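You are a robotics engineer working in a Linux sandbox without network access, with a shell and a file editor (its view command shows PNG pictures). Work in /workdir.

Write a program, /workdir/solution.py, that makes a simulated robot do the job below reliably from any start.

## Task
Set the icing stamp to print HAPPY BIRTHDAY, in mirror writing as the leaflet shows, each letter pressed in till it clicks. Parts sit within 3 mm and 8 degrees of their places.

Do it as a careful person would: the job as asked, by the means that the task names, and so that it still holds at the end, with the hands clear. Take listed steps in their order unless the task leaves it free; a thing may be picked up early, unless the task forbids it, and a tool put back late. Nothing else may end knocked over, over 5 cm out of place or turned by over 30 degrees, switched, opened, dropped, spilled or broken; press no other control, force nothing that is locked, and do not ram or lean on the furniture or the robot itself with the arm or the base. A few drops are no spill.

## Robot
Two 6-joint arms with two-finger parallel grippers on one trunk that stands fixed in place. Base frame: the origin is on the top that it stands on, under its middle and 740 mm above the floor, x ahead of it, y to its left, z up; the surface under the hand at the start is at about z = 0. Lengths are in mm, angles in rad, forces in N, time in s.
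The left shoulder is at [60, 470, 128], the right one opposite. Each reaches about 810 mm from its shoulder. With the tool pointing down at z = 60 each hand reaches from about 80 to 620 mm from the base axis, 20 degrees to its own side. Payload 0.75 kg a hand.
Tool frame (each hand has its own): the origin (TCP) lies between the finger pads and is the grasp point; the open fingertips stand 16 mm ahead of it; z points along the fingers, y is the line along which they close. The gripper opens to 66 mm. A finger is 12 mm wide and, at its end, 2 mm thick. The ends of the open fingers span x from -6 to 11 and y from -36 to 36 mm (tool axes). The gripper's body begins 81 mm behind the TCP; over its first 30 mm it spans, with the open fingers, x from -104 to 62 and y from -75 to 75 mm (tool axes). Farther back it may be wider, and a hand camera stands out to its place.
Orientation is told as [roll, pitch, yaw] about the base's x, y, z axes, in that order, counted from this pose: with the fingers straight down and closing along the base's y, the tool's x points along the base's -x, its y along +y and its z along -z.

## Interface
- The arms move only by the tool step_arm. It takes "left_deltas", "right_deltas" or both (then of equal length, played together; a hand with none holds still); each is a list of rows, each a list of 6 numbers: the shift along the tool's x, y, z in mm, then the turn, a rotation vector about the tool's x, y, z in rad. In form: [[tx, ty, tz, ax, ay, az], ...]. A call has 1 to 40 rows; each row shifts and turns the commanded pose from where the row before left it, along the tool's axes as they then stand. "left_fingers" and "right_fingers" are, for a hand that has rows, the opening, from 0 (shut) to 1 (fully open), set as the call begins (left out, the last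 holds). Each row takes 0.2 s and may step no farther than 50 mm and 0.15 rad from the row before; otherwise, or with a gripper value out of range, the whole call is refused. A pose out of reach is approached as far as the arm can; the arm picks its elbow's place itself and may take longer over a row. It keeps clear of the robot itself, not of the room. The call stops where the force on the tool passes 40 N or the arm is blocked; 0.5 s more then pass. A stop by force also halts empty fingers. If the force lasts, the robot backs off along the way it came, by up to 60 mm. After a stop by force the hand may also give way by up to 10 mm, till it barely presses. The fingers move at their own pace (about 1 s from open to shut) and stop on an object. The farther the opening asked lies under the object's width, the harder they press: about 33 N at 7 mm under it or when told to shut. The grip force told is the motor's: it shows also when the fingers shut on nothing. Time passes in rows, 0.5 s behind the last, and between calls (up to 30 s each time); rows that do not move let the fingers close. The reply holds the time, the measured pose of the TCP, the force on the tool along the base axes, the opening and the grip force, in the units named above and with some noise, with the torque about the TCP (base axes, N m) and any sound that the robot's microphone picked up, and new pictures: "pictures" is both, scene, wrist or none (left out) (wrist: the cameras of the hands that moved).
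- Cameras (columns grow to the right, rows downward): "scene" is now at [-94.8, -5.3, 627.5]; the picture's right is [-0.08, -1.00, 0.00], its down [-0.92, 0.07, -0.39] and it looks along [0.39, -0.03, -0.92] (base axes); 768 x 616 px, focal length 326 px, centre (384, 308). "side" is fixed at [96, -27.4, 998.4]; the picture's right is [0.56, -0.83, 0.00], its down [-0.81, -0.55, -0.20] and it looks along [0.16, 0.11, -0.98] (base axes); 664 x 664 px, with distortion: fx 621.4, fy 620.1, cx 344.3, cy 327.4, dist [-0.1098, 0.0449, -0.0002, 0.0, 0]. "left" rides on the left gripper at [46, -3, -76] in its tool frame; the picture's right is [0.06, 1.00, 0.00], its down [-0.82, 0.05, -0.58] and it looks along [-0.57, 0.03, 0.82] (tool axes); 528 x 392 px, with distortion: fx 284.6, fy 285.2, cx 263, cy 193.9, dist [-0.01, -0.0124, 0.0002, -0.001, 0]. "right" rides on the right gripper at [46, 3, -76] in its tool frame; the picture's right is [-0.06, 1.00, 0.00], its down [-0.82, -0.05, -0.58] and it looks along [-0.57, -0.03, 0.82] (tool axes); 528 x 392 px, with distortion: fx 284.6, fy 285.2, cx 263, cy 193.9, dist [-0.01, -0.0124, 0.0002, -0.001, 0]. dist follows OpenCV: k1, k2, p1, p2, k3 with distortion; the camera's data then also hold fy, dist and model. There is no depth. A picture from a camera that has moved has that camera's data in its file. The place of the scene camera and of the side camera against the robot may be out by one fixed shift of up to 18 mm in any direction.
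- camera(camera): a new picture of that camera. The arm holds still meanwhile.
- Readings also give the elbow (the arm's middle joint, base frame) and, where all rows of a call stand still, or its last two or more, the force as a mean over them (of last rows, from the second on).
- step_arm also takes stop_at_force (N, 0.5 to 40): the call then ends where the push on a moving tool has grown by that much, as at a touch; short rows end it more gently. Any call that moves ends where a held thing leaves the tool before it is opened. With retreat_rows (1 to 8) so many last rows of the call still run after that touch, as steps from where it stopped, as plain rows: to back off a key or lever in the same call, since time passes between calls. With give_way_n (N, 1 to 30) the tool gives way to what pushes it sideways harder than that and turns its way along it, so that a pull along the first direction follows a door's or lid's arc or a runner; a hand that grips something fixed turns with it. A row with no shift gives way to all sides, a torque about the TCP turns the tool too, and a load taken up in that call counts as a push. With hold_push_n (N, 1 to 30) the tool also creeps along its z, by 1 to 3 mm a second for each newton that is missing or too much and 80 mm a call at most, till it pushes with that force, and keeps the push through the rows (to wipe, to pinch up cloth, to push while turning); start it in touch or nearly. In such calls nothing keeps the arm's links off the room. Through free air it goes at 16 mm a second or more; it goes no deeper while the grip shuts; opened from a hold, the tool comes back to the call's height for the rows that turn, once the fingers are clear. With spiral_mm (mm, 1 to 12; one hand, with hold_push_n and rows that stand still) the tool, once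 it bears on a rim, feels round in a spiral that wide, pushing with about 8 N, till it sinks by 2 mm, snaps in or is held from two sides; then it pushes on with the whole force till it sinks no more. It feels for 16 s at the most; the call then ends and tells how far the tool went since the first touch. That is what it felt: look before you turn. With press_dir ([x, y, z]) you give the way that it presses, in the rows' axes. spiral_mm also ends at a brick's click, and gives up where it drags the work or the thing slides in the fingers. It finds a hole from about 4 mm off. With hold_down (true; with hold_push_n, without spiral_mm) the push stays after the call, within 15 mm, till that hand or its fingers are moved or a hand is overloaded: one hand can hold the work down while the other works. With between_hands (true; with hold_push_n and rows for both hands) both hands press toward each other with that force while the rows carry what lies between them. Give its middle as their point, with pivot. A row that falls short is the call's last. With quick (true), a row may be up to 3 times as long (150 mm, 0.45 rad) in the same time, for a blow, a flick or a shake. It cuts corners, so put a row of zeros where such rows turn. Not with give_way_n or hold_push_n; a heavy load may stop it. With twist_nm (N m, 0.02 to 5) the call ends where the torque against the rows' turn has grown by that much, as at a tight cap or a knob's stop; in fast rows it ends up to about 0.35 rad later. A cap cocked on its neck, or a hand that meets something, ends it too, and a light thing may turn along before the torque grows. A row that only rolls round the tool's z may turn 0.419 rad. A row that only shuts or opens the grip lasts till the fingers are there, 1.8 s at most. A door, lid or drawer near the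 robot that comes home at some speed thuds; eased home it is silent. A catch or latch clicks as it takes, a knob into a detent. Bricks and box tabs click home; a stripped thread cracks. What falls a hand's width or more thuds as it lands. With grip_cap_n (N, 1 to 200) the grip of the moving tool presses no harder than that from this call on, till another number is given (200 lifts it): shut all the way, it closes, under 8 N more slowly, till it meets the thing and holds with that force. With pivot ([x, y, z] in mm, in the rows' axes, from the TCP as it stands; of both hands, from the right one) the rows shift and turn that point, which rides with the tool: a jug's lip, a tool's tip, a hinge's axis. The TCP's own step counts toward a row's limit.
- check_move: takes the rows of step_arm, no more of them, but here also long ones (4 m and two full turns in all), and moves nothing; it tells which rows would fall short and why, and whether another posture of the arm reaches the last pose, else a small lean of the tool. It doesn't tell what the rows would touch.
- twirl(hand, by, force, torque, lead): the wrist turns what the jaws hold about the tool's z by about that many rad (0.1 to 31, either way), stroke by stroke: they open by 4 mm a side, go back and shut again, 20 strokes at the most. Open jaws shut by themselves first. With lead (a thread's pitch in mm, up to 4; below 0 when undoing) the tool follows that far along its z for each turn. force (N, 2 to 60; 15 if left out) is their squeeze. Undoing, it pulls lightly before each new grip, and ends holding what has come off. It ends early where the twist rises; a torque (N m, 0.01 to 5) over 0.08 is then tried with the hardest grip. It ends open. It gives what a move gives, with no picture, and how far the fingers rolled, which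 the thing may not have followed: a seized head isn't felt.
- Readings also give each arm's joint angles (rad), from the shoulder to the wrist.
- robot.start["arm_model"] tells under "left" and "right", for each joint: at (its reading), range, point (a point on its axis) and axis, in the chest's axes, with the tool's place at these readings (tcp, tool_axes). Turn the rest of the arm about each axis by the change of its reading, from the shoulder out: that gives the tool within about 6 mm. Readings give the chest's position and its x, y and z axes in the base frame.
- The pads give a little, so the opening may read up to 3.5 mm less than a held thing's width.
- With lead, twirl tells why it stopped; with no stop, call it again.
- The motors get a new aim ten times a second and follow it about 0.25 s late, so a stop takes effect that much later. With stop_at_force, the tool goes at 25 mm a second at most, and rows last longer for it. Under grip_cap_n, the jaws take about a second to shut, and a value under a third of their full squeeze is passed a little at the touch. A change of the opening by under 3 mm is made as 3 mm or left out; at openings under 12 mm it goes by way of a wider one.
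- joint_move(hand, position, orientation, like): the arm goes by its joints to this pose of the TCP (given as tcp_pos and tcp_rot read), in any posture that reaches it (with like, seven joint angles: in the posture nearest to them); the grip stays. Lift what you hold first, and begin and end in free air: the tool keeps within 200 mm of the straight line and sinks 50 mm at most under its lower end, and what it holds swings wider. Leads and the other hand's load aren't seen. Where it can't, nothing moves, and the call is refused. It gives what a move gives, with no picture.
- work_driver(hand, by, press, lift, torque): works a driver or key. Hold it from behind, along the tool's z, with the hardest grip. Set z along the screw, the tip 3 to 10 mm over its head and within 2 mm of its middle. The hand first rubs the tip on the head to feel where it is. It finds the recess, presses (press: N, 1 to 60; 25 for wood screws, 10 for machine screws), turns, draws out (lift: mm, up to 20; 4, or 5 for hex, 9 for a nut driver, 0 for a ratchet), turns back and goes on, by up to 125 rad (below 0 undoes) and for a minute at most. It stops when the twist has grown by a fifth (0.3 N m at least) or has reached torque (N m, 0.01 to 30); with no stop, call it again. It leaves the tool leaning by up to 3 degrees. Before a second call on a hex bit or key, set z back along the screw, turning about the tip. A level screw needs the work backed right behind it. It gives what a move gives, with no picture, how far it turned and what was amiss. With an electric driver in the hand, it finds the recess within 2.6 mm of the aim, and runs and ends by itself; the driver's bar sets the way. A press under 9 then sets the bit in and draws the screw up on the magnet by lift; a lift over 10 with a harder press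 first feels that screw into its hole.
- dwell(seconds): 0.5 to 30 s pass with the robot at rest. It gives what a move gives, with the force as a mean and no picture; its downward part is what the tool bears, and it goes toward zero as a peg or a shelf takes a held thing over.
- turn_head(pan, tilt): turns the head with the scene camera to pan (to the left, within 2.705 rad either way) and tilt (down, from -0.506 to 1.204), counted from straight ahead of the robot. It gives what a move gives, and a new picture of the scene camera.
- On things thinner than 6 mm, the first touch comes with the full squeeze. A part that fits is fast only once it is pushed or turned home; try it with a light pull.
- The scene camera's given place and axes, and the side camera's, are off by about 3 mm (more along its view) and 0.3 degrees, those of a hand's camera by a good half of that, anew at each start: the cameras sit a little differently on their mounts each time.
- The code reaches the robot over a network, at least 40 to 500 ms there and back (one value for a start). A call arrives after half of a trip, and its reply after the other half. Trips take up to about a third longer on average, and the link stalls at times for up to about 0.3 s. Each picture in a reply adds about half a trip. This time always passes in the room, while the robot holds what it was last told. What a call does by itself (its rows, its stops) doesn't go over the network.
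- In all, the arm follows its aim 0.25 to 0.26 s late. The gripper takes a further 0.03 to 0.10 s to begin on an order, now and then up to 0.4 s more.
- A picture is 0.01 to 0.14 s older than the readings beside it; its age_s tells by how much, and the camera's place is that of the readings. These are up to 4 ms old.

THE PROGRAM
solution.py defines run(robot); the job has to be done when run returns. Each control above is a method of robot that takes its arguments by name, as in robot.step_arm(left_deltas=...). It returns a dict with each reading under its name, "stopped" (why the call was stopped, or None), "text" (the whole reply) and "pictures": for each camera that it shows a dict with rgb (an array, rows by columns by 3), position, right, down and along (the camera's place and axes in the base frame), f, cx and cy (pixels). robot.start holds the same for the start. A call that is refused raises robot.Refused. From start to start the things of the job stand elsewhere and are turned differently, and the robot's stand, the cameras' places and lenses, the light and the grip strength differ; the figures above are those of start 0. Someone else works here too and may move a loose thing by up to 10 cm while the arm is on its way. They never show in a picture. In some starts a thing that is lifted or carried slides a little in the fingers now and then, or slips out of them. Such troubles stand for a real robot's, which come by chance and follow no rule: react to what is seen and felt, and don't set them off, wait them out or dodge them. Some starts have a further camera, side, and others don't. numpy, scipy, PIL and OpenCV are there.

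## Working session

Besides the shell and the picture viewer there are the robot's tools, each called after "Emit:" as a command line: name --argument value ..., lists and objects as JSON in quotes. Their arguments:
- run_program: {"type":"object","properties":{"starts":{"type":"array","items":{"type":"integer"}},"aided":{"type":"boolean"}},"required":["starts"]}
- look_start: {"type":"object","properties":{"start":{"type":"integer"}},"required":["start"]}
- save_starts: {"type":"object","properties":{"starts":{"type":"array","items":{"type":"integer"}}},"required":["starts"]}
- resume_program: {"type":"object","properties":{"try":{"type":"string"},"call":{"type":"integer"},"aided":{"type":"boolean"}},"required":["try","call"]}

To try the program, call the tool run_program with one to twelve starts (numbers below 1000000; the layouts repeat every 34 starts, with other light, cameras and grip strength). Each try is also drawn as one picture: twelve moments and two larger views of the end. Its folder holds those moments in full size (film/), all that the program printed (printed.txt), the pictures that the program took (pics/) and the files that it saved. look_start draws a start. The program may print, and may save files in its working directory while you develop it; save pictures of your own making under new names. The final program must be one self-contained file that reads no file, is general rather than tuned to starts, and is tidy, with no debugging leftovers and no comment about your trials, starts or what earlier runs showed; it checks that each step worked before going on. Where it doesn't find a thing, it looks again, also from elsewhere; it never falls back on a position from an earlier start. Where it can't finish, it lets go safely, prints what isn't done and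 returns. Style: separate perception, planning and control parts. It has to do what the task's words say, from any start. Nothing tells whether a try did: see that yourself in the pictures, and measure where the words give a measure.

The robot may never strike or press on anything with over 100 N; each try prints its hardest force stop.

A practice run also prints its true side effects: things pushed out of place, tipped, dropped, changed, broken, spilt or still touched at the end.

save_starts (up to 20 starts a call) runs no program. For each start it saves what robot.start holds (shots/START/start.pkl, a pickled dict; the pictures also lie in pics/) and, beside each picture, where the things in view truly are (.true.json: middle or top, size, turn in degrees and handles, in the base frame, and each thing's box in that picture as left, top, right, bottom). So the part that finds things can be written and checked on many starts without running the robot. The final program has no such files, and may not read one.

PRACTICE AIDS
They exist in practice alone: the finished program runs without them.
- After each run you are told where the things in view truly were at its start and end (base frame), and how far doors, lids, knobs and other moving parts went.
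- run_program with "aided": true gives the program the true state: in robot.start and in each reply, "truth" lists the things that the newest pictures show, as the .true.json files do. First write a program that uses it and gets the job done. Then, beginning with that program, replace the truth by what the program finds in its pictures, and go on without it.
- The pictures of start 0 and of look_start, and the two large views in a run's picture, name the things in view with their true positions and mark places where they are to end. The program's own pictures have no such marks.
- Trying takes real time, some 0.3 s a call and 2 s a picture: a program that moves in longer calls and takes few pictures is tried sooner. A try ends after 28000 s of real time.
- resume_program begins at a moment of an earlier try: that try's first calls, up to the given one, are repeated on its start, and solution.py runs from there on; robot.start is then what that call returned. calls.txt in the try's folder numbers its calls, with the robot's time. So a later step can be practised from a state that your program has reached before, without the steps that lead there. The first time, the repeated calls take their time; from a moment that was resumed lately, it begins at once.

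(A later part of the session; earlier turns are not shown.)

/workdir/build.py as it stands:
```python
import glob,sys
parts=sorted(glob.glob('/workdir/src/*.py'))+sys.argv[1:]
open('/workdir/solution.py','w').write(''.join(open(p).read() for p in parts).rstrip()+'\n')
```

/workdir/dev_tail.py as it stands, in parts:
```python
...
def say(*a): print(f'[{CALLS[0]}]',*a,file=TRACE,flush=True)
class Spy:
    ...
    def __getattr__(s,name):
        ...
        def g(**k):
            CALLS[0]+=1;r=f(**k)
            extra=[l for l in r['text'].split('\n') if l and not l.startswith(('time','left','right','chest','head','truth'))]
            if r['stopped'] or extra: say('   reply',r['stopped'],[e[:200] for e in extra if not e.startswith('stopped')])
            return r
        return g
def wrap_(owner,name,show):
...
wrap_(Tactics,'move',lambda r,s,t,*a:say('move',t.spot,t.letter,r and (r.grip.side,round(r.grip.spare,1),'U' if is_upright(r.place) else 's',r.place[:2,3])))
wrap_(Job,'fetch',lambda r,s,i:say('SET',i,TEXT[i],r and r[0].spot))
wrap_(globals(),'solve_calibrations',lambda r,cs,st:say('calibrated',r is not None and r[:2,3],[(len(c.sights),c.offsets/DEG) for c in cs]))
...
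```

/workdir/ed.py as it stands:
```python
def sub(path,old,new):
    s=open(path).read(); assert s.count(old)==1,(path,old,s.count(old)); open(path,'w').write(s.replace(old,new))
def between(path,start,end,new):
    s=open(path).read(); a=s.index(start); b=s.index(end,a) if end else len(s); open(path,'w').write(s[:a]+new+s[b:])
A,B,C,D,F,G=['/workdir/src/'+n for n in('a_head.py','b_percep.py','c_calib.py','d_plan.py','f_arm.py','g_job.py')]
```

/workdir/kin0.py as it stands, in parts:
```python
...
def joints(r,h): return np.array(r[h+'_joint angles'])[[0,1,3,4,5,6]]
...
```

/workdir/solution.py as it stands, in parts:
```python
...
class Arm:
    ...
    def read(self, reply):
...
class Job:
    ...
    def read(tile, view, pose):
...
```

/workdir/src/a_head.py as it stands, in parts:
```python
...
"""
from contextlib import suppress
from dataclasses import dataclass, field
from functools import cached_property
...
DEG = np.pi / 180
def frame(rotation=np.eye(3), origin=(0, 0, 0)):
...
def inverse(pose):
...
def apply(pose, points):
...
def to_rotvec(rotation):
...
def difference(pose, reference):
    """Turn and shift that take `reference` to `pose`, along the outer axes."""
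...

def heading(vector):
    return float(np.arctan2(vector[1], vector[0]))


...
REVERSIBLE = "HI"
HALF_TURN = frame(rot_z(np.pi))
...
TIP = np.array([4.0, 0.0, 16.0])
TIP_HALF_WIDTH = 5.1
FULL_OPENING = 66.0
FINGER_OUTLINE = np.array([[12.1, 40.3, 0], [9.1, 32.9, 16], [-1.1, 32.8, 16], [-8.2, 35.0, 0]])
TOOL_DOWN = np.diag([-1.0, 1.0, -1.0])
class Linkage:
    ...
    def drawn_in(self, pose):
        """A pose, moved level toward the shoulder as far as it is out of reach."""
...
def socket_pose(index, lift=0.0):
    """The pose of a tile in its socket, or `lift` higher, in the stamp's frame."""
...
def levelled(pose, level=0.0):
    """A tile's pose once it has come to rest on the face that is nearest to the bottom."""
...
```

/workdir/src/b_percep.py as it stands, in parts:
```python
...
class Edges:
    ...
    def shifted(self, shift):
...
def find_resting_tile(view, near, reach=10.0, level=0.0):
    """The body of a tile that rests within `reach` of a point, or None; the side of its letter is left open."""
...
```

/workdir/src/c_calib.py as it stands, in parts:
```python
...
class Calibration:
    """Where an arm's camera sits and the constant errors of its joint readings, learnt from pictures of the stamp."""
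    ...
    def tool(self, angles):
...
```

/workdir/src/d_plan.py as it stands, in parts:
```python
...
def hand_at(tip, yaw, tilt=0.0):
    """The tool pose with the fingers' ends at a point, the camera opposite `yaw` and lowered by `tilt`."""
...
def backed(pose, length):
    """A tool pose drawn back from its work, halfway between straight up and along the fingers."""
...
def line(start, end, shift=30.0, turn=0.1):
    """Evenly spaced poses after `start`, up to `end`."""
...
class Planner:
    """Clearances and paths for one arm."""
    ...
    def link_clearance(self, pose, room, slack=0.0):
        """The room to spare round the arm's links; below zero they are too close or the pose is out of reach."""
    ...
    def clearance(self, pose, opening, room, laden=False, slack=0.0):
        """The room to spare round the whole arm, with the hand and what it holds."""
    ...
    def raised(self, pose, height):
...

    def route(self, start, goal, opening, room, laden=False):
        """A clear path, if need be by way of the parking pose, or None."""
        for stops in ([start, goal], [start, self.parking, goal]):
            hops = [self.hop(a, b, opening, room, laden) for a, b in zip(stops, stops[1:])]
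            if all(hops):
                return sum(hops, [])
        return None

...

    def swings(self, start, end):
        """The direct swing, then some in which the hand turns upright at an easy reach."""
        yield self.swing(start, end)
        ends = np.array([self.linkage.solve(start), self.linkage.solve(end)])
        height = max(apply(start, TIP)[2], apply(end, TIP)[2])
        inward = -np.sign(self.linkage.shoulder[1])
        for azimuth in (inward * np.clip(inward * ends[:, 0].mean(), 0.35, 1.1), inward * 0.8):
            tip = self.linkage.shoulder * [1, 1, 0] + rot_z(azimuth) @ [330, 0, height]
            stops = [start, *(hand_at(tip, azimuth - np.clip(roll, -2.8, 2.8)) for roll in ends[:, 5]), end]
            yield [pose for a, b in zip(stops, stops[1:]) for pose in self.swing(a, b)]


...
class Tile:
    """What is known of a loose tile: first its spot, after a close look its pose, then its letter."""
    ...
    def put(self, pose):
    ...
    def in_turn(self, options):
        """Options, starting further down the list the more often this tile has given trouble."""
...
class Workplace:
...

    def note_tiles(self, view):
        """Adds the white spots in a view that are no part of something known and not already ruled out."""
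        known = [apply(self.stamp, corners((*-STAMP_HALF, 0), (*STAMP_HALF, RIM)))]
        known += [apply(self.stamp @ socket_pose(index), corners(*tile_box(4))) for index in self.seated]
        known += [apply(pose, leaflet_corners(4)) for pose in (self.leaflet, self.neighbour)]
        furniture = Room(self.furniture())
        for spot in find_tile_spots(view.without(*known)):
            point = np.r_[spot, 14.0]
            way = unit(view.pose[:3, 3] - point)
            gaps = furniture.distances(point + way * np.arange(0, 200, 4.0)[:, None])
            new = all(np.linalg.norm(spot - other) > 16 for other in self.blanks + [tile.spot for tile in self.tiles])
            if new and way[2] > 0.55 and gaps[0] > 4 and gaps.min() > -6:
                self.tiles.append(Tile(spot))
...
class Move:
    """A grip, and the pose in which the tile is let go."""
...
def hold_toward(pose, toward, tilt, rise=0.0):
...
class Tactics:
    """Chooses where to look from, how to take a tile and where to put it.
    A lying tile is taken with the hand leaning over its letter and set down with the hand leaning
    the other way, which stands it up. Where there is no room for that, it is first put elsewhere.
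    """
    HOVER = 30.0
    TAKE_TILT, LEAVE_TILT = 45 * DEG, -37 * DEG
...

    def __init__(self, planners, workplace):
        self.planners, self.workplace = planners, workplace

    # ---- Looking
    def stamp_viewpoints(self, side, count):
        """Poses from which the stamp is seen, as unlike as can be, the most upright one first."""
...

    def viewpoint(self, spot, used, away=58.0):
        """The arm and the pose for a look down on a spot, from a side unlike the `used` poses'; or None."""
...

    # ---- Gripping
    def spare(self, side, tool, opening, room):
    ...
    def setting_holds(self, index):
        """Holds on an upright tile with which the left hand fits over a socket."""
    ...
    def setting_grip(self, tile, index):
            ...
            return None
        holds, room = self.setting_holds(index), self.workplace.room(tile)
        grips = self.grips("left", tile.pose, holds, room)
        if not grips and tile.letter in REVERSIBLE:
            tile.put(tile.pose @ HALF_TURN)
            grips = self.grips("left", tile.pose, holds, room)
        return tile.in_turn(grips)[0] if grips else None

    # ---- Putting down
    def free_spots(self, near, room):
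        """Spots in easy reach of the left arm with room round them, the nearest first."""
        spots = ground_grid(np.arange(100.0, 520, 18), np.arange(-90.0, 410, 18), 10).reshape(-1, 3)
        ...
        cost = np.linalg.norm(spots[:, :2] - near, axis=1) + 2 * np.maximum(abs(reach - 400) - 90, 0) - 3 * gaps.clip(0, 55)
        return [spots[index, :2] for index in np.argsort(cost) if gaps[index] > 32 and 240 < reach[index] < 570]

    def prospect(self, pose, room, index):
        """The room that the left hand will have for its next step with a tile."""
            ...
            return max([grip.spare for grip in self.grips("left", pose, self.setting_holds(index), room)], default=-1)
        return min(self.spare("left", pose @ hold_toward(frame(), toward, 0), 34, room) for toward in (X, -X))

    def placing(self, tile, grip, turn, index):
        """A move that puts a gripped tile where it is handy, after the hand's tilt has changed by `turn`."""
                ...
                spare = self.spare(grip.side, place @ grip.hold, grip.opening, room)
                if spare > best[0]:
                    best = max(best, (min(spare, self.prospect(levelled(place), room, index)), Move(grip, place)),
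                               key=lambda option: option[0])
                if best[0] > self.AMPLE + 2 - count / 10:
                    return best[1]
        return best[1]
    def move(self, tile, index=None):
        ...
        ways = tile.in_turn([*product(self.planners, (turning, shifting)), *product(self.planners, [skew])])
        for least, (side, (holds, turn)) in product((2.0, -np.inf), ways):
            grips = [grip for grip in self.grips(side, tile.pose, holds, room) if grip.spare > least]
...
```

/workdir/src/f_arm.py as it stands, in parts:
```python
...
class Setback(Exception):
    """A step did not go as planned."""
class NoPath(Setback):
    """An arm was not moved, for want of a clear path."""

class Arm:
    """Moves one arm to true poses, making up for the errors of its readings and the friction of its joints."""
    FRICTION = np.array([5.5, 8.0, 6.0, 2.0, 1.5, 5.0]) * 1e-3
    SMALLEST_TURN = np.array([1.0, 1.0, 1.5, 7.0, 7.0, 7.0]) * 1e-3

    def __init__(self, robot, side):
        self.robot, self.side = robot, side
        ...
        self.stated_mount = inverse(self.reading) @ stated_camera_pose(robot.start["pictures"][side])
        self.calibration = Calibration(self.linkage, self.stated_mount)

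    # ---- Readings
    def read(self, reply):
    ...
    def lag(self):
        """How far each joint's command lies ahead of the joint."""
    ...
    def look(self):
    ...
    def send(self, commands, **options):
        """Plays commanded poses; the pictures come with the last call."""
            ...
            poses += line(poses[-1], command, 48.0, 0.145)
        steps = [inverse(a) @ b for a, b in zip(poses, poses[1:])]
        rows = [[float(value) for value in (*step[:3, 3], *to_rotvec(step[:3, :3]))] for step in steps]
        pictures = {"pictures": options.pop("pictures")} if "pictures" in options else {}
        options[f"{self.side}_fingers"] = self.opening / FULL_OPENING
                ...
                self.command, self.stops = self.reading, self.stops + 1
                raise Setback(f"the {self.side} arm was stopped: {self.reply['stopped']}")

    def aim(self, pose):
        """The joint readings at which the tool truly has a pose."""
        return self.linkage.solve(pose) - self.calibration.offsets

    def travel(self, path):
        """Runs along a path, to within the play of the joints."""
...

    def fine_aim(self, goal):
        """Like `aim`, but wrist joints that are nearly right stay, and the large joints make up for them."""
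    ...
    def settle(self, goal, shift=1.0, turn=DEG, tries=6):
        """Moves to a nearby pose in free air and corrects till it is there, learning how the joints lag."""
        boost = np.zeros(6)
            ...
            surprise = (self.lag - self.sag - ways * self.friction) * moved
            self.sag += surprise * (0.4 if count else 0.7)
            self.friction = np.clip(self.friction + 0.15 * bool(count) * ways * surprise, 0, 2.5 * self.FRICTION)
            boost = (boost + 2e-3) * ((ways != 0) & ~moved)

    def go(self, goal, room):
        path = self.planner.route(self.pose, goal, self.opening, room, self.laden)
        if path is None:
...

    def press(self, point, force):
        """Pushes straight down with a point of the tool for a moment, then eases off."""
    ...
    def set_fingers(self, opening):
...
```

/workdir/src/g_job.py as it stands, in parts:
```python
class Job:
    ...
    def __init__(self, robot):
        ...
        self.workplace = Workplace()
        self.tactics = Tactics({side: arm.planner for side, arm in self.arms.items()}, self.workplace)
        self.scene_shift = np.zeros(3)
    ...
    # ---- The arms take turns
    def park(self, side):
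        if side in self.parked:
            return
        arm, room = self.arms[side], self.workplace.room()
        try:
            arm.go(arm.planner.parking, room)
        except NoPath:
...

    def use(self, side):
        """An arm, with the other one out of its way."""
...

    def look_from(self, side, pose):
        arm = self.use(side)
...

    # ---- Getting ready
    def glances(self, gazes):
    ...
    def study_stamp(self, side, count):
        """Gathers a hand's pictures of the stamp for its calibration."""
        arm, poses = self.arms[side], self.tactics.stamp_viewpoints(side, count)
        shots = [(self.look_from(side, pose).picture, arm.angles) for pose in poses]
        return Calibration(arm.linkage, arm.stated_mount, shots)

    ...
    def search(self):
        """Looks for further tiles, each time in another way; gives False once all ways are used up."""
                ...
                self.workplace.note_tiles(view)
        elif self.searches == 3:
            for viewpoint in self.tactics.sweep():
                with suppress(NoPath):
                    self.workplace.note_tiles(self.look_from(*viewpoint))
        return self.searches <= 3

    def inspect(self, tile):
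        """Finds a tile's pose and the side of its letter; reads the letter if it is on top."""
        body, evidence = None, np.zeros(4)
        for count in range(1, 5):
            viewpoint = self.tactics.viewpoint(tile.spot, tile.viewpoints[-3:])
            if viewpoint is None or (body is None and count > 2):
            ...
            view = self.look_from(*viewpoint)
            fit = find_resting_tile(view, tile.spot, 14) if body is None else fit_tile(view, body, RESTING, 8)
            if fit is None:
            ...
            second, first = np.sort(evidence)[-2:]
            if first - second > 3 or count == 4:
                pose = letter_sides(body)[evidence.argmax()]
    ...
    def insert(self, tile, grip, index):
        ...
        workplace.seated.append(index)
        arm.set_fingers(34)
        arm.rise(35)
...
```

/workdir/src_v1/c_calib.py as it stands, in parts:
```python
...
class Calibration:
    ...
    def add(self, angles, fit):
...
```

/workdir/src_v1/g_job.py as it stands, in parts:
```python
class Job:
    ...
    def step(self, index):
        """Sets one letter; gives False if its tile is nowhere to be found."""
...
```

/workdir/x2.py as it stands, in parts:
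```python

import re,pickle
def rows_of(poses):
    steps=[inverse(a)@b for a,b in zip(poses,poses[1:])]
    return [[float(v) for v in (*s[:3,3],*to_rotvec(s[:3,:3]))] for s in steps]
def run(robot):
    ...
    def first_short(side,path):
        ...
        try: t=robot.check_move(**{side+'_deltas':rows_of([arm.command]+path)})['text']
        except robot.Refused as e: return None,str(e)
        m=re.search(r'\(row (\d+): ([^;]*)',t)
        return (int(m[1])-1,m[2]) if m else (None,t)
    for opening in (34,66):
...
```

```bash
cd /workdir && rm -rf src_v2 && cp -r src src_v2 && cat > e5.py <<'EOF'
from ed import *
sub(A,"from contextlib import suppress\n","import re\nfrom contextlib import suppress\n")
sub(A,'''def heading(vector):''','''def unlikeness(a, b):
    """One measure for the shift and the turn between two tool poses."""
    return float(np.linalg.norm(difference(a, b) * [150, 150, 150, 1, 1, 1]))


def heading(vector):''')
sub(A,"FULL_OPENING = 66.0\n","FULL_OPENING, USUAL_OPENING = 66.0, 34.0\n")

# ---- planner
between(D,"    def route(self, start","    def swings(self",'''    def routes(self, start, goal, opening, room, laden):
        """Clear paths: direct ones, then some by way of the parking pose."""
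        yield from islice(self.hops(start, goal, opening, room, laden), 6)
        legs = (self.hops(a, b, opening, room, laden) for a, b in ((start, self.parking), (self.parking, goal)))
        yield from (out + back for out, back in islice(zip(*legs), 4))

    def hops(self, start, goal, opening, room, laden):
        """Paths that rise, swing over and come down on the goal; the low ones first, the tight ones last."""
        tight = []
        for height in self.TRAVEL_HEIGHTS:
            first, last = self.raised(start, height), self.raised(goal, height)
            rise, descent = line(start, first), line(last, goal)
            if min(self.link_clearance(pose, room, self.TRAVEL_SLACK) for pose in rise[1:] + descent) < -5:
                continue
            for swing in self.swings(first, last):
                spare = self.TRAVEL_MARGIN
                for pose in swing:
                    if spare > -1:
                        spare = min(spare, self.clearance(pose, opening, room, laden, self.TRAVEL_SLACK))
                if spare == self.TRAVEL_MARGIN:
                    yield rise + swing + descent
                elif spare > -1:
                    tight.append((spare, rise + swing + descent))
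        yield from (path for _, path in sorted(tight, key=lambda option: -option[0]))

''')
sub(D,"gaps[0] > 4 and","gaps[0] > 7 and")
sub(D,'''    def __init__(self, planners, workplace):
        self.planners, self.workplace = planners, workplace
''','''    def __init__(self, planners, workplace, can_reach):
        self.planners, self.workplace, self.can_reach = planners, workplace, can_reach
''')
sub(D,'''the other way, which stands it up. Where there is no room for that, it is first put elsewhere.
''','''the other way, which stands it up. Where there is no room for that, it is first put elsewhere.
    `can_reach(side, pose, room)` has the last word on each pose at which a tile is taken or left.
''')
between(D,"    def viewpoint(self, spot","    # ---- Gripping",'''    def viewpoints(self, spot, used=(), away=58.0):
        """Arms and poses for a look down on a spot, first from sides unlike the `used` poses'."""
        room, options = self.workplace.room(), []
        for side, planner in self.planners.items():
            azimuth = heading(spot - planner.linkage.shoulder[:2])
            for yaw, tilt in product(np.arange(-135, 136, 45) * DEG, np.array([0, -15, -30, -42, 15, 30]) * DEG):
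                pose = backed(hand_at((*spot, 12), azimuth + yaw, tilt), away)
                alike = max([pose[:3, 0] @ other[:3, 0] + 1 for other in used], default=0)
                options.append((abs(tilt + 8 * DEG) + 0.05 * abs(yaw) + 0.7 * alike + 0.6 * (side == "right"), side, pose))
        for _, side, pose in sorted(options, key=lambda option: option[0]):
            if self.planners[side].clearance(pose, USUAL_OPENING, room) > Planner.TRAVEL_MARGIN:
                yield side, pose

    def sweep(self):
        """Spots over which the hands' cameras see round the stamp and then over the whole table."""
        round_stamp = apply(self.workplace.stamp, [[0, 70, 0], [0, -70, 0], [125, 0, 0], [-125, 0, 0]])
        back = self.workplace.leaflet[0, 3]
        table = [(x, y) for y in (-130, 70, 280, 490) for x in (100, 230, back - 150, back - 40, back + 60)]
        return np.vstack([round_stamp[:, :2], table])

''')
between(D,"        holds, room = self.setting_holds(index), self.workplace.room(tile)","    # ---- Putting down",'''        holds, room = self.setting_holds(index), self.workplace.room(tile)
        seat = self.workplace.stamp @ socket_pose(index)
        for pose in [tile.pose, tile.pose @ HALF_TURN][:1 + (tile.letter in REVERSIBLE)]:
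            for grip in tile.in_turn(self.grips("left", pose, holds, room)):
                if all(self.can_reach("left", end @ grip.hold, room) for end in (pose, seat)):
                    tile.put(pose)
                    return grip
        return None

''')
sub(D,'''                if spare > best[0]:
                    best = max(best, (min(spare, self.prospect(levelled(place), room, index)), Move(grip, place)),
                               key=lambda option: option[0])
''','''                if spare > best[0]:
                    spare = min(spare, self.prospect(levelled(place), room, index))
                if spare > best[0] and self.can_reach(grip.side, place @ grip.hold, room):
                    best = (spare, Move(grip, place))
''')
sub(D,"pose @ hold_toward(frame(), toward, 0), 34, room)","pose @ hold_toward(frame(), toward, 0), USUAL_OPENING, room)")
sub(D,"if gaps[index] > 32 and 240 < reach[index] < 570]","if gaps[index] > 32 and 240 < reach[index] < 570\n                and np.linalg.norm(spots[index]) > 140]")
between(D,"        for least, (side, (holds, turn)) in product","        return None\n\n" ,'''        for roomy, (side, (holds, turn)) in product((True, False), ways):
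            grips = [grip for grip in self.grips(side, tile.pose, holds, room) if (grip.spare > 2) == roomy]
            reachable = (grip for grip in tile.in_turn(grips) if self.can_reach(side, tile.pose @ grip.hold, room))
            for grip in islice(reachable, 3):
                move = self.placing(tile, grip, turn, index)
                if move is not None:
                    return move
''')

# ---- arm
sub(F,'''class Arm:
''','''def rows_through(poses):
    """The steps from each pose to the next, as the robot takes them."""
    steps = [inverse(a) @ b for a, b in zip(poses, poses[1:])]
    return [[float(value) for value in (*step[:3, 3], *to_rotvec(step[:3, :3]))] for step in steps]


class Arm:
''')
sub(F,'''7.0, 7.0, 7.0]) * 1e-3
''','''7.0, 7.0, 7.0]) * 1e-3
    MOST_SAG = 0.06
''')
sub(F,'''        self.calibration = Calibration(self.linkage, self.stated_mount)
''','''        self.calibration = Calibration(self.linkage, self.stated_mount)
        self.trail = line(self.linkage.drawn_in(shifted(self.reading, 120 * Z)), self.reading, 15.0)
''')
between(F,"        steps = [inverse(a) @ b for a, b in zip(poses, poses[1:])]\n        rows =","        pictures = {","        rows = rows_through(poses)\n")
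sub(F,'''{self.reply['stopped']}")
''','''{self.reply['stopped']}")
            if re.search("out of reach|short by", self.reply["text"]):
                self.command = self.linkage.tool(self.angles + self.sag)
                raise Setback(f"the {self.side} arm fell short")
''')
between(F,"    def travel(self, path):","    def fine_aim",'''    def commands_for(self, path):
        return [self.linkage.tool(self.aim(pose) + self.sag) for pose in path]

    def travel(self, path):
        """Runs along a path, to within the play of the joints."""
        self.send(self.commands_for(path + path[-1:]))
        if unlikeness(self.pose, path[-1]) > 45:
            raise Setback(f"the {self.side} arm has not arrived")
        self.sag = np.clip(self.sag, self.lag - self.friction, self.lag + self.friction).clip(-self.MOST_SAG, self.MOST_SAG)

''')
sub(F,'''        """Moves to a nearby pose in free air and corrects till it is there, learning how the joints lag."""''',
'''        """Moves to a nearby pose in free air and corrects till it is there, learning how the joints lag."""''')
sub(F,"            self.sag += surprise * (0.4 if count else 0.7)\n","            self.sag = np.clip(self.sag + surprise * (0.4 if count else 0.7), -self.MOST_SAG, self.MOST_SAG)\n")
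sub(F,'''            boost = (boost + 2e-3) * ((ways != 0) & ~moved)
''','''            boost = (boost + 2e-3) * ((ways != 0) & ~moved)
        if unlikeness(self.pose, goal) > 12:
            raise Setback(f"the {self.side} arm has not arrived")
''')
between(F,"    def go(self, goal, room):","    def press(self",'')
open(F,'a').write('''    # ---- Longer ways
    def first_shortfall(self, path):
        """The first pose of a path that the robot would not reach, for a joint's end or its own body; or None."""
        try:
            reply = self.robot.check_move(**{f"{self.side}_deltas": rows_through([self.command, *self.commands_for(path)])})
        except self.robot.Refused:
            return 0
        short = re.search(r"fall short: row (\\d+)", reply["text"])
        return short and int(short[1]) - 1

    def way_to(self, goal, room, onward=()):
        """A clear path to a pose that the robot would follow, and on through `onward`; or None."""
        for path in self.planner.routes(self.pose, goal, self.opening, room, self.laden):
            marks = path[::-(1 + len(path) // (40 - len(onward)))][::-1]
            short = self.first_shortfall([*marks, *onward])
            if short is None:
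                return path
            if short >= len(marks) - 1:
                break
        return None

    def go(self, goal, room):
        path = self.way_to(goal, room)
        if path is None:
            raise NoPath(f"the {self.side} arm has no clear path")
        try:
            self.travel(path)
        finally:
            self.trail += path[:1 + np.argmin([unlikeness(pose, self.pose) for pose in path])]

    def withdraw(self, room):
        """Goes to the parking pose, after retracing its way as far as it takes to find a path."""
        while self.trail and self.way_to(self.planner.parking, room) is None:
            self.trail, back = self.trail[:-4], self.trail[:-5:-1]
            self.travel(back)
        self.go(self.planner.parking, room)


''')

# ---- job
sub(G,"self.arms.items()}, self.workplace)","self.arms.items()}, self.workplace, self.can_reach)")
between(G,"    def park(self, side):","    def use(self",'''    def park(self, side):
        if side not in self.parked:
            self.arms[side].withdraw(self.workplace.room())
            self.parked.add(side)

''')
between(G,"    def look_from(self, side","    # ---- Getting ready",'''    def can_reach(self, side, pose, room):
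        """Whether an arm can come down on a pose, with a little play round it."""
        self.park("right" if side == "left" else "left")
        onward = [shifted(pose, shift) for shift in (4 * X, 4 * Y, -4 * X, -4 * Y, -3 * Z)]
        return self.arms[side].way_to(backed(pose, Tactics.HOVER), room, onward) is not None

    def look_from(self, viewpoints):
        """The arm and its view from the first of some viewpoints that can be reached, or None."""
        for side, pose in islice(viewpoints, 16):
            with suppress(NoPath):
                arm = self.use(side)
                arm.go(pose, self.workplace.room())
                return arm, arm.look()
        return None

''')
between(G,"        arm, poses = self.arms[side], self.tactics.stamp_viewpoints","        return Calibration(arm",'''        arm, shots = self.arms[side], []
        arm.set_fingers(FULL_OPENING)
        for pose in self.tactics.stamp_viewpoints(side, count):
            if look := self.look_from([(side, pose)]):
                shots.append((look[1].picture, arm.angles))
        arm.set_fingers(USUAL_OPENING)
''')
between(G,"        elif self.searches == 3:","    def inspect",'''        elif self.searches == 3:
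            for spot in self.tactics.sweep():
                if look := self.look_from(self.tactics.viewpoints(spot, away=150)):
                    self.workplace.note_tiles(look[1], close=True)
        elif self.searches == 4:
            self.workplace.tiles = [Tile(tile.spot) for tile in self.workplace.tiles]
        return self.searches <= 4

''')
between(G,"            viewpoint = self.tactics.viewpoint(tile.spot","            fit = find_resting_tile",'''            if (body is None and count > 2) or not (look := self.look_from(self.tactics.viewpoints(tile.spot, tile.viewpoints[-3:]))):
                break
            arm, view = look
            tile.viewpoints.append(arm.pose)
''')
sub(G,"if first - second > 3 or count == 4:","if first > max(second + 3, -2.5 * count) or count == 4:")
sub(G,"arm.set_fingers(34)","arm.set_fingers(USUAL_OPENING)")
sub(D,'''    def note_tiles(self, view):
        """Adds the white spots in a view that are no part of something known and not already ruled out."""''','''    def note_tiles(self, view, close=False):
        """Adds the white spots that are no part of something known; in a close view they must look like tiles."""''')
sub(D,'''            if new and way[2] > 0.55 and gaps[0] > 7 and gaps.min() > -6:
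''','''            if new and way[2] > 0.55 and gaps[0] > 7 and gaps.min() > -6 and (not close or find_resting_tile(view, spot)):
''')
EOF
python e5.py && sed -n '/def set_fingers/,$p' src/f_arm.py | head -12 && cat sim_plan.py
```

```text
    def set_fingers(self, opening):
        self.opening = opening
        self.send([self.command] * 5)


    # ---- Longer ways
    def first_shortfall(self, path):
        """The first pose of a path that the robot would not reach, for a joint's end or its own body; or None."""
        try:
            reply = self.robot.check_move(**{f"{self.side}_deltas": rows_through([self.command, *self.commands_for(path)])})
        except self.robot.Refused:
            return 0
exec(open('lib.py').read())
from truths import truth
from multiprocessing import Pool
LEAF=pickle.load(open('leaflets.pkl','rb'));SEED=int(sys.argv[3]) if len(sys.argv)>3 else 0;SHAKE=sys.argv[4] if len(sys.argv)>4 else ''
def one(s):
    rng=np.random.default_rng(s+100*SEED)
    t0=time.time();T=truth(s);t=[t for t in T if t['name']=='icing stamp'][0];st=pickle.load(open(f'shots/{s}/start.pkl','rb'))
    W=Workplace();P={h:Planner(Linkage(h)) for h in('left','right')};Ta=Tactics(P,W);out=[];hi=[]
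    at={h:tool_of(st,h) for h in P}
    def go(side,goal,op,room,laden=False):
        p=P[side].route(at[side],goal,op,room,laden)
        if p is None: pickle.dump((side,at[side],goal,op,room.__dict__,laden),open(f'/tmp/nr{s}.pkl','wb'));out.append(f'NOROUTE{side[0]}{apply(at[side],TIP).round()}{apply(goal,TIP).round()}')
        elif laden: hi.append(max(apply(x,TIP)[2] for x in p))
        at[side]=goal
    for h in P: go(h,P[h].parking,66,W.room())
    W.stamp=frame(rot_z(t['yaw']*DEG),[*t['centre'][:2],0]);W.leaflet,W.neighbour=LEAF[s];dx,dy=W.neighbour[:2,3]-[445,-461]
    for h,n in(('left',10),('right',6)):
        vs=Ta.stamp_viewpoints(h,n);out.append(len(vs))
        for v in vs+[P[h].parking]: go(h,v,66,W.room())
    W.doubt=2.;true={}
    for t in T:
        if 'tile' in t['name'] and t['tilt']:
            k=Tile(np.array(t['centre'][:2],float));W.tiles.append(k)
            true[k]=(frame(rot_z(rng.uniform(0,6.28))@rot_y(np.pi/2)@rot_z(np.pi*rng.integers(2)),[*t['centre'][:2],8]),t['name'][0].upper())
    for l,x,y in(('E',238,354),('V',177,0),('L',304,-54)):
        k=Tile(np.array([x+dx,y+dy],float));W.tiles.append(k);true[k]=(frame(rot_z(1.57),[*k.spot,10]),l)
    if 's' in SHAKE:
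        for _ in range(300):
            a=rng.uniform(0,6.28);S=shifted(W.stamp,rot_z(a)@X*rng.uniform(40,100))@frame(rot_z(rng.uniform(-.4,.4)))
            pts=apply(S,ground_grid(np.linspace(-102,102,21),np.linspace(-46,46,10),10).reshape(-1,3))
            if Room(W.furniture()+[k.solid for k in W.tiles]).distances(pts).min()>0 and pts[:,0].min()>-50: W.stamp=S;out.append(f'S{S[:2,3].round()}');break
    if 't' in SHAKE:
        for k in W.tiles[:13:2]:
            for _ in range(300):
                q=k.spot+(rot_z(rng.uniform(0,6.28))@X*rng.uniform(40,100))[:2]
                if W.room(k).distances(np.r_[q,8][None])[0]>20 and q[0]>-30: k.spot=q;true[k][0][:2,3]=q;break
    def do(k,idx):
        m=Ta.move(k,idx)
        if m is None: out.append(f'FAIL{k.spot.round()}');return False
        g=m.grip;go(g.side,backed(k.pose@g.hold,30),g.opening,W.room());go(g.side,backed(m.place@g.hold,30),20,W.room(k),True)
        out.append(g.side[0]+('U' if is_upright(m.place) else 's')+('' if g.is_square else 'x')+(f'({g.spare:.0f})' if g.spare<3 else ''));k.put(levelled(m.place));return True
    for i,l in enumerate(TEXT):
        while k:=W.candidate(l):
            if k.pose is None:
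                v=Ta.viewpoint(k.spot,[])
                if v is None: out.append(f'NOVIEW{k.spot}')
                else: go(v[0],v[1],66,W.room())
                k.put(true[k][0])
            if is_upright(k.pose): k.letter=true[k][1]
            if k.letter not in(l,None): continue
            g=Ta.setting_grip(k,i) if k.letter else None
            if g: break
            k.moves+=1;k.setbacks+=k.moves>4
            if k.letter: out.append('re')
            if not do(k,i if k.letter else None): k.setbacks+=3
        if k is None: out.append('MISSING');continue
        tl=np.arccos(-g.hold[2,2])/DEG;out.append(l+(f'{tl:.0f}' if tl>1 else '')+'.')
        go('left',backed(k.pose@g.hold,30),g.opening,W.room());go('left',W.stamp@socket_pose(i,33)@g.hold,20,W.room(k),True)
        W.tiles.remove(k);W.seated.append(i)
    odd=[o for o in out[2:] if o not in('lU','ls') and not(len(o)==2 and o[1]=='.')]
    return (s,f'{time.time()-t0:.0f}s',*out[:2],'ls',out.count('ls'),*odd,*(['high',[int(h) for h in hi if h>105]] if max(hi)>105 else []))
with Pool(2) as Pl:
    for r in Pl.imap(one,range(int(sys.argv[1]),int(sys.argv[2]))): print(*r,flush=True)
```

```bash
cd /workdir && cat > e6.py <<'EOF'
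from ed import *
sub(F,"* 5)\n\n\n    # ---- Longer","* 5)\n\n    # ---- Longer")
between(F,"            self.trail += path[:1",None,'''            passed = path[:1 + np.argmin([unlikeness(pose, self.pose) for pose in path])]
            self.trail = (self.trail + passed)[-48:]

    def withdraw(self, room):
        """Goes to the parking pose, after retracing its way as far as it takes to find a path."""
        while self.trail:
            with suppress(NoPath):
                return self.go(self.planner.parking, room)
            self.trail, back = self.trail[:-4], self.trail[:-5:-1]
            self.travel(back)
        return self.go(self.planner.parking, room)


''')
S='sim_plan.py'
sub(S,"Ta=Tactics(P,W)","Ta=Tactics(P,W,lambda h,p,room:next(P[h].routes(at[h],backed(p,30),34,room,False),None) is not None)")
sub(S,"p=P[side].route(at[side],goal,op,room,laden)","p=next(P[side].routes(at[side],goal,op,room,laden),None)")
sub(S,"v=Ta.viewpoint(k.spot,[])","v=next(Ta.viewpoints(k.spot),None)")
sub(S,"else: go(v[0],v[1],66,W.room())","else: go(v[0],v[1],34,W.room())")
T='dev_tail.py'
sub(T,"""            extra=[l for l in r['text'].split('\\n') if l and not l.startswith(('time','left','right','chest','head','truth'))]
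""","""            extra=[l for l in r['text'].split('\\n') if l and not l.startswith(('time','left_','right_','left joints allow','right joints allow','chest','head','truth','every row'))]
""")
sub(T,"if r['stopped'] or extra: say('   reply',r['stopped'],","if r['stopped'] or extra: say('   reply',name,r['stopped'],")
sub(T,"wrap_(Job,'fetch'","wrap_(Job,'can_reach',lambda r,s,side,p,*a:r or say('   cannot reach',side,apply(p,TIP)))\nwrap_(Job,'fetch'")
EOF
python e6.py && python sim_plan.py 0 34 2>&1 | cut -c1-200
```

```text
0 7s 10 6 ls 9
1 9s 10 6 ls 11
2 6s 10 6 ls 8
3 8s 10 6 ls 9 lU(3) rU
4 8s 10 6 ls 10
5 9s 10 6 ls 9 lU(3)
6 7s 10 6 ls 9 rs rs(1)
7 7s 10 6 ls 11
8 7s 10 6 ls 12
9 5s 10 6 ls 9 rs
10 7s 10 6 ls 10
11 6s 10 6 ls 5 lU(3) lU(2)
12 6s 10 6 ls 9 Y12.
13 6s 10 6 ls 9 rU rs
14 7s 10 6 ls 9 lU(3)
15 6s 10 6 ls 7 A12. P12. P24. Y24. rU H12. D12. A24. Y24.
16 7s 10 6 ls 11 lU(3)
17 7s 10 6 ls 10 lU(3) lsx
18 6s 10 6 ls 11
19 6s 10 6 ls 9
20 7s 10 6 ls 10
21 8s 10 6 ls 9 rU
22 7s 10 6 ls 8
23 8s 10 6 ls 10
24 9s 10 6 ls 12
25 6s 10 6 ls 8
26 6s 10 6 ls 9 rs
27 7s 10 6 ls 8 rs
28 7s 10 6 ls 9
29 8s 10 6 ls 10 lU(3)
30 6s 10 6 ls 8 rs
31 6s 10 6 ls 9
32 8s 10 6 ls 10
33 6s 10 6 ls 9
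```

```bash
cd /workdir && python build.py dev_tail.py && python -c "import ast;ast.parse(open('solution.py').read())"
```

```text
(no output)
```

Emit:
run_program --starts '[1,2,22,5,7,8]' --aided true

```text
start 1: the program ran to its end; ended at 1404 s after 959 calls; force stops 0; side effects: none; picture: runs/017_start1/film.png
truly, at the start (base frame, mm): icing stamp middle [263.0, 199.0, 17.0], turned -104.0 degrees; h-letter tile middle [113.0, 169.0, 8.0], turned 28.0 degrees; a-letter tile middle [380.0, 26.0, 8.0], turned 50.0 degrees; p-letter tile middle [83.0, 84.0, 8.0], turned -10.0 degrees; p-letter tile middle [373.0, 144.0, 8.0], turned -30.0 degrees; y-letter tile middle [214.0, -161.0, 8.0], turned 153.0 degrees; b-letter tile middle [141.0, -86.0, 8.0], turned 19.0 degrees; i-letter tile middle [72.0, -1.0, 8.0], turned 106.0 degrees; r-letter tile middle [16.0, 253.0, 8.0], turned 95.0 degrees; t-letter tile middle [163.0, 224.0, 8.0], turned 168.0 degrees; h-letter tile middle [55.0, 163.0, 8.0], turned 22.0 degrees; d-letter tile middle [236.0, 58.0, 8.0], turned -9.0 degrees; a-letter tile middle [139.0, 322.0, 8.0], turned 18.0 degrees; y-letter tile middle [372.0, -68.0, 8.0], turned -93.0 degrees; leaflet middle [539.0, -460.0, 133.0], turned -90.0 degrees; roller handle middle [285.0, -460.0, 103.0], turned -90.0 degrees
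truly, at the end (base frame, mm): icing stamp middle [264.0, 201.0, 17.0], turned -104.0 degrees; h-letter tile middle [276.0, 151.0, 37.0], turned 76.0 degrees; a-letter tile middle [255.0, 263.0, 37.0], turned -104.0 degrees; p-letter tile middle [293.0, 218.0, 37.0], turned -104.0 degrees; p-letter tile middle [287.0, 195.0, 37.0], turned -104.0 degrees; y-letter tile middle [260.0, 285.0, 37.0], turned -103.0 degrees; b-letter tile middle [221.0, 129.0, 37.0], turned -104.0 degrees; i-letter tile middle [227.0, 151.0, 37.0], turned -104.0 degrees; r-letter tile middle [232.0, 173.0, 37.0], turned -105.0 degrees; t-letter tile middle [238.0, 196.0, 37.0], turned -104.0 degrees; h-letter tile middle [243.0, 218.0, 37.0], turned 76.0 degrees; d-letter tile middle [249.0, 240.0, 37.0], turned -104.0 degrees; a-letter tile middle [282.0, 173.0, 37.0], turned -104.0 degrees; y-letter tile middle [298.0, 240.0, 37.0], turned -104.0 degrees; roller handle middle [285.0, -460.0, 103.0], turned -90.0 degrees; e-letter tile middle [238.0, 354.0, 11.0], turned 85.0 degrees
Done: every letter of HAPPY BIRTHDAY has clicked into its socket.
seated 13 prints 1

start 2: the program ran to its end; ended at 1789 s after 973 calls; force stops 0; side effects: none; picture: runs/017_start2/film.png
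truly, at the start (base frame, mm): icing stamp middle [327.0, 183.0, 17.0], turned -102.0 degrees; h-letter tile middle [168.0, 162.0, 8.0], turned -12.0 degrees; a-letter tile middle [134.0, 101.0, 8.0], turned 92.0 degrees; p-letter tile middle [378.0, 25.0, 8.0], turned -26.0 degrees; p-letter tile middle [412.0, 326.0, 8.0], turned -77.0 degrees; y-letter tile middle [256.0, -109.0, 8.0], turned 32.0 degrees; b-letter tile middle [395.0, -119.0, 8.0], turned 93.0 degrees; i-letter tile middle [185.0, -65.0, 8.0], turned 173.0 degrees; r-letter tile middle [227.0, 162.0, 8.0], turned -162.0 degrees; t-letter tile middle [535.0, 404.0, 8.0], turned 80.0 degrees; h-letter tile middle [453.0, 59.0, 8.0], turned -62.0 degrees; d-letter tile middle [447.0, 146.0, 8.0], turned -131.0 degrees; a-letter tile middle [203.0, 60.0, 8.0], turned 88.0 degrees; y-letter tile middle [287.0, -34.0, 8.0], turned -90.0 degrees; l-letter tile middle [354.0, -54.0, 11.0], turned -97.0 degrees; v-letter tile middle [227.0, 0.0, 11.0], turned 93.0 degrees
truly, at the end (base frame, mm): icing stamp middle [325.0, 188.0, 17.0], turned -102.0 degrees; h-letter tile middle [339.0, 138.0, 37.0], turned 79.0 degrees; a-letter tile middle [314.0, 249.0, 37.0], turned -101.0 degrees; p-letter tile middle [349.0, 183.0, 37.0], turned -100.0 degrees; p-letter tile middle [354.0, 205.0, 37.0], turned -100.0 degrees; y-letter tile middle [319.0, 272.0, 37.0], turned -101.0 degrees; b-letter tile middle [285.0, 114.0, 37.0], turned -102.0 degrees; i-letter tile middle [290.0, 137.0, 37.0], turned 78.0 degrees; r-letter tile middle [295.0, 159.0, 37.0], turned -101.0 degrees; t-letter tile middle [300.0, 182.0, 37.0], turned -101.0 degrees; h-letter tile middle [304.0, 204.0, 37.0], turned 80.0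 degrees; d-letter tile middle [309.0, 227.0, 37.0], turned -102.0 degrees; a-letter tile middle [344.0, 160.0, 37.0], turned -102.0 degrees; y-letter tile middle [358.0, 228.0, 37.0], turned -101.0 degrees; roller handle middle [335.0, -460.0, 103.0], turned -90.0 degrees; e-letter tile middle [288.0, 354.0, 11.0], turned 85.0 degrees
Setback: the left arm fell short.
Done: every letter of HAPPY BIRTHDAY has clicked into its socket.
seated 13 prints 2

start 22: the program ran to its end; ended at 1593 s after 1053 calls; force stops 0; side effects: none; picture: runs/017_start22/film.png
truly, at the start (base frame, mm): icing stamp middle [263.0, 194.0, 17.0], turned -96.0 degrees; h-letter tile middle [148.0, 185.0, 8.0], turned 97.0 degrees; a-letter tile middle [329.0, 478.0, 8.0], turned -123.0 degrees; p-letter tile middle [393.0, -8.0, 8.0], turned -78.0 degrees; p-letter tile middle [347.0, 422.0, 8.0], turned 26.0 degrees; y-letter tile middle [380.0, 146.0, 8.0], turned 159.0 degrees; b-letter tile middle [59.0, 239.0, 8.0], turned 81.0 degrees; i-letter tile middle [300.0, 371.0, 8.0], turned 175.0 degrees; r-letter tile middle [92.0, 193.0, 8.0], turned -152.0 degrees; t-letter tile middle [380.0, 331.0, 8.0], turned -147.0 degrees; h-letter tile middle [107.0, -42.0, 8.0], turned -46.0 degrees; d-letter tile middle [199.0, 509.0, 8.0], turned 49.0 degrees; a-letter tile middle [89.0, 128.0, 8.0], turned 164.0 degrees; y-letter tile middle [392.0, 249.0, 8.0], turned -56.0 degrees; leaflet middle [539.0, -410.0, 133.0], turned -90.0 degrees; roller handle middle [285.0, -410.0, 103.0], turned -90.0 degrees
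truly, at the end (base frame, mm): icing stamp middle [259.0, 198.0, 17.0], turned -97.0 degrees; h-letter tile middle [277.0, 150.0, 37.0], turned 83.0 degrees; a-letter tile middle [242.0, 258.0, 37.0], turned -96.0 degrees; p-letter tile middle [283.0, 195.0, 37.0], turned -97.0 degrees; p-letter tile middle [285.0, 218.0, 37.0], turned -96.0 degrees; y-letter tile middle [288.0, 241.0, 37.0], turned -97.0 degrees; b-letter tile middle [225.0, 121.0, 37.0], turned -97.0 degrees; i-letter tile middle [228.0, 144.0, 37.0], turned 84.0 degrees; r-letter tile middle [231.0, 167.0, 37.0], turned -97.0 degrees; t-letter tile middle [233.0, 190.0, 37.0], turned -97.0 degrees; h-letter tile middle [236.0, 213.0, 37.0], turned 83.0 degrees; d-letter tile middle [239.0, 235.0, 37.0], turned -97.0 degrees; a-letter tile middle [280.0, 173.0, 37.0], turned -97.0 degrees; y-letter tile middle [244.0, 281.0, 37.0], turned -96.0 degrees; roller handle middle [285.0, -410.0, 103.0], turned -90.0 degrees; e-letter tile middle [238.0, 404.0, 11.0], turned 85.0 degrees
Done: every letter of HAPPY BIRTHDAY has clicked into its socket.
seated 13 prints 1

start 5: the program ran to its end; ended at 1406 s after 930 calls; force stops 0; side effects: none; picture: runs/017_start5/film.png
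truly, at the start (base frame, mm): icing stamp middle [358.0, 165.0, 17.0], turned -97.0 degrees; h-letter tile middle [469.0, 189.0, 8.0], turned -92.0 degrees; a-letter tile middle [314.0, 410.0, 8.0], turned 176.0 degrees; p-letter tile middle [463.0, 114.0, 8.0], turned 12.0 degrees; p-letter tile middle [145.0, 114.0, 8.0], turned -54.0 degrees; y-letter tile middle [329.0, 300.0, 8.0], turned -147.0 degrees; b-letter tile middle [220.0, 69.0, 8.0], turned -114.0 degrees; i-letter tile middle [133.0, 0.0, 8.0], turned 106.0 degrees; r-letter tile middle [409.0, 357.0, 8.0], turned 170.0 degrees; t-letter tile middle [165.0, 333.0, 8.0], turned 104.0 degrees; h-letter tile middle [196.0, 139.0, 8.0], turned 68.0 degrees; d-letter tile middle [488.0, 430.0, 8.0], turned -49.0 degrees; a-letter tile middle [218.0, 253.0, 8.0], turned 119.0 degrees; y-letter tile middle [244.0, 165.0, 8.0], turned -107.0 degrees; roller handle middle [385.0, -460.0, 103.0], turned -90.0 degrees; zigzag ring middle [356.0, -588.0, 5.0], turned 90.0 degrees
truly, at the end (base frame, mm): icing stamp middle [357.0, 168.0, 17.0], turned -97.0 degrees; h-letter tile middle [375.0, 119.0, 37.0], turned 83.0 degrees; a-letter tile middle [340.0, 228.0, 37.0], turned -96.0 degrees; p-letter tile middle [381.0, 165.0, 37.0], turned -97.0 degrees; p-letter tile middle [383.0, 187.0, 37.0], turned -97.0 degrees; y-letter tile middle [386.0, 210.0, 37.0], turned -98.0 degrees; b-letter tile middle [323.0, 91.0, 37.0], turned -97.0 degrees; i-letter tile middle [326.0, 113.0, 37.0], turned -98.0 degrees; r-letter tile middle [329.0, 136.0, 37.0], turned -97.0 degrees; t-letter tile middle [332.0, 159.0, 37.0], turned -97.0 degrees; h-letter tile middle [334.0, 182.0, 37.0], turned 83.0 degrees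; d-letter tile middle [337.0, 205.0, 37.0], turned -98.0 degrees; a-letter tile middle [378.0, 142.0, 37.0], turned -97.0 degrees; y-letter tile middle [343.0, 250.0, 37.0], turned -97.0 degrees; roller handle middle [385.0, -460.0, 103.0], turned -90.0 degrees; e-letter tile middle [338.0, 354.0, 11.0], turned 85.0 degrees
Done: every letter of HAPPY BIRTHDAY has clicked into its socket.
seated 13 prints 1

start 7: the program ran to its end; ended at 1849 s after 979 calls; force stops 0; side effects: none; picture: runs/017_start7/film.png
truly, at the start (base frame, mm): icing stamp middle [250.0, 120.0, 17.0], turned 176.0 degrees; h-letter tile middle [389.0, 162.0, 8.0], turned -4.0 degrees; a-letter tile middle [564.0, 386.0, 8.0], turned 94.0 degrees; p-letter tile middle [303.0, -126.0, 8.0], turned 111.0 degrees; p-letter tile middle [299.0, 246.0, 8.0], turned -112.0 degrees; y-letter tile middle [275.0, -75.0, 8.0], turned -43.0 degrees; b-letter tile middle [151.0, 28.0, 8.0], turned 99.0 degrees; i-letter tile middle [236.0, 242.0, 8.0], turned 63.0 degrees; r-letter tile middle [415.0, 270.0, 8.0], turned -97.0 degrees; t-letter tile middle [388.0, 343.0, 8.0], turned -104.0 degrees; h-letter tile middle [450.0, 81.0, 8.0], turned -163.0 degrees; d-letter tile middle [320.0, 434.0, 8.0], turned 75.0 degrees; a-letter tile middle [381.0, 31.0, 8.0], turned -130.0 degrees; y-letter tile middle [344.0, 201.0, 8.0], turned -157.0 degrees; v-letter tile middle [277.0, 0.0, 11.0], turned 93.0 degrees; l-letter tile middle [404.0, -54.0, 11.0], turned -97.0 degrees
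truly, at the end (base frame, mm): icing stamp middle [253.0, 124.0, 17.0], turned 175.0 degrees; h-letter tile middle [205.0, 104.0, 37.0], turned 174.0 degrees; a-letter tile middle [312.0, 142.0, 37.0], turned 173.0 degrees; p-letter tile middle [273.0, 98.0, 37.0], turned 174.0 degrees; p-letter tile middle [250.0, 100.0, 37.0], turned 174.0 degrees; y-letter tile middle [335.0, 140.0, 37.0], turned 174.0 degrees; b-letter tile middle [175.0, 155.0, 37.0], turned 175.0 degrees; i-letter tile middle [198.0, 153.0, 37.0], turned -6.0 degrees; r-letter tile middle [220.0, 151.0, 37.0], turned 174.0 degrees; t-letter tile middle [243.0, 149.0, 37.0], turned 173.0 degrees; h-letter tile middle [266.0, 147.0, 37.0], turned -6.0 degrees; d-letter tile middle [289.0, 145.0, 37.0], turned 173.0 degrees; a-letter tile middle [227.0, 102.0, 37.0], turned 173.0 degrees; y-letter tile middle [296.0, 96.0, 37.0], turned 174.0 degrees; roller handle middle [385.0, -460.0, 103.0], turned -90.0 degrees; e-letter tile middle [338.0, 354.0, 11.0], turned 85.0 degrees
Setback: a tile is not where it was.
Setback: no tile is to be made out at [341. 204.].
Done: every letter of HAPPY BIRTHDAY has clicked into its socket.
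seated 13 prints 3

start 8: the program crashed; ended at 1577 s after 1055 calls; force stops 0; side effects: none; picture: runs/017_start8/film.png
truly, at the start (base frame, mm): icing stamp middle [250.0, 181.0, 17.0], turned -96.0 degrees; h-letter tile middle [370.0, 2.0, 8.0], turned -109.0 degrees; a-letter tile middle [380.0, 147.0, 8.0], turned 140.0 degrees; p-letter tile middle [216.0, -154.0, 8.0], turned -96.0 degrees; p-letter tile middle [364.0, 462.0, 8.0], turned 130.0 degrees; y-letter tile middle [294.0, 29.0, 8.0], turned -86.0 degrees; b-letter tile middle [241.0, -7.0, 8.0], turned -120.0 degrees; i-letter tile middle [132.0, -17.0, 8.0], turned -158.0 degrees; r-letter tile middle [67.0, 180.0, 8.0], turned -111.0 degrees; t-letter tile middle [244.0, 481.0, 8.0], turned -130.0 degrees; h-letter tile middle [163.0, 82.0, 8.0], turned 158.0 degrees; d-letter tile middle [76.0, 233.0, 8.0], turned 141.0 degrees; a-letter tile middle [163.0, 159.0, 8.0], turned -52.0 degrees; y-letter tile middle [235.0, 48.0, 8.0], turned -155.0 degrees; leaflet middle [539.0, -460.0, 133.0], turned -90.0 degrees; roller handle middle [285.0, -460.0, 103.0], turned -90.0 degrees
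truly, at the end (base frame, mm): icing stamp middle [249.0, 185.0, 17.0], turned -97.0 degrees; h-letter tile middle [268.0, 136.0, 37.0], turned -96.0 degrees; a-letter tile middle [270.0, 159.0, 37.0], turned -96.0 degrees; p-letter tile middle [276.0, 204.0, 37.0], turned -96.0 degrees; p-letter tile middle [273.0, 182.0, 37.0], turned -97.0 degrees; y-letter tile middle [279.0, 227.0, 37.0], turned -97.0 degrees; b-letter tile middle [216.0, 108.0, 37.0], turned -96.0 degrees; i-letter tile middle [218.0, 130.0, 37.0], turned 83.0 degrees; r-letter tile middle [221.0, 153.0, 37.0], turned -95.0 degrees; t-letter tile middle [224.0, 176.0, 37.0], turned -97.0 degrees; h-letter tile middle [139.0, 75.0, 8.0], turned 82.0 degrees; d-letter tile middle [105.0, 114.0, 11.0], turned 140.0 degrees; a-letter tile middle [139.0, 164.0, 11.0], turned -112.0 degrees; y-letter tile middle [355.0, 80.0, 11.0], turned 90.0 degrees; leaflet middle [517.0, 156.0, 133.0], turned -93.0 degrees; l-letter tile middle [304.0, -54.0, 11.0], turned -97.0 degrees
seated 9 prints 0
Traceback (most recent call last):
  File "solution.py", line 1924, in run
    try: _run(Spy(robot))
         ~~~~^^^^^^^^^^^^
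  File "solution.py", line 1853, in run
    Job(robot).work()
    ~~~~~~~~~~~~~~~^^
  File "solution.py", line 1837, in work
    if self.attempt(self.carry_on) or sum(arm.stops for arm in self.arms.values()) >= self.MOST_STOPS:
       ~~~~~~~~~~~~^^^^^^^^^^^^^^^
  File "solution.py", line 1829, in attempt
    step(*arguments)
    ~~~~^^^^^^^^^^^^
  File "solution.py", line 1824, in carry_on
    self.set_letter(index)
    ~~~~~~~~~~~~~~~^^^^^^^
  File "solution.py", line 1788, in set_letter
    if not self.search():
           ~~~~~~~~~~~^^
  File "solution.py", line 1619, in search
    self.workplace.note_tiles(look[1], close=True)
    ~~~~~~~~~~~~~~~~~~~~~~~~~^^^^^^^^^^^^^^^^^^^^^
  File "solution.py", line 1872, in g
    r=f(*a,**k);show(r,*a,**k);return r
                ~~~~^^^^^^^^^^
TypeError: <lambda>() got an unexpected keyword argument 'close'
```

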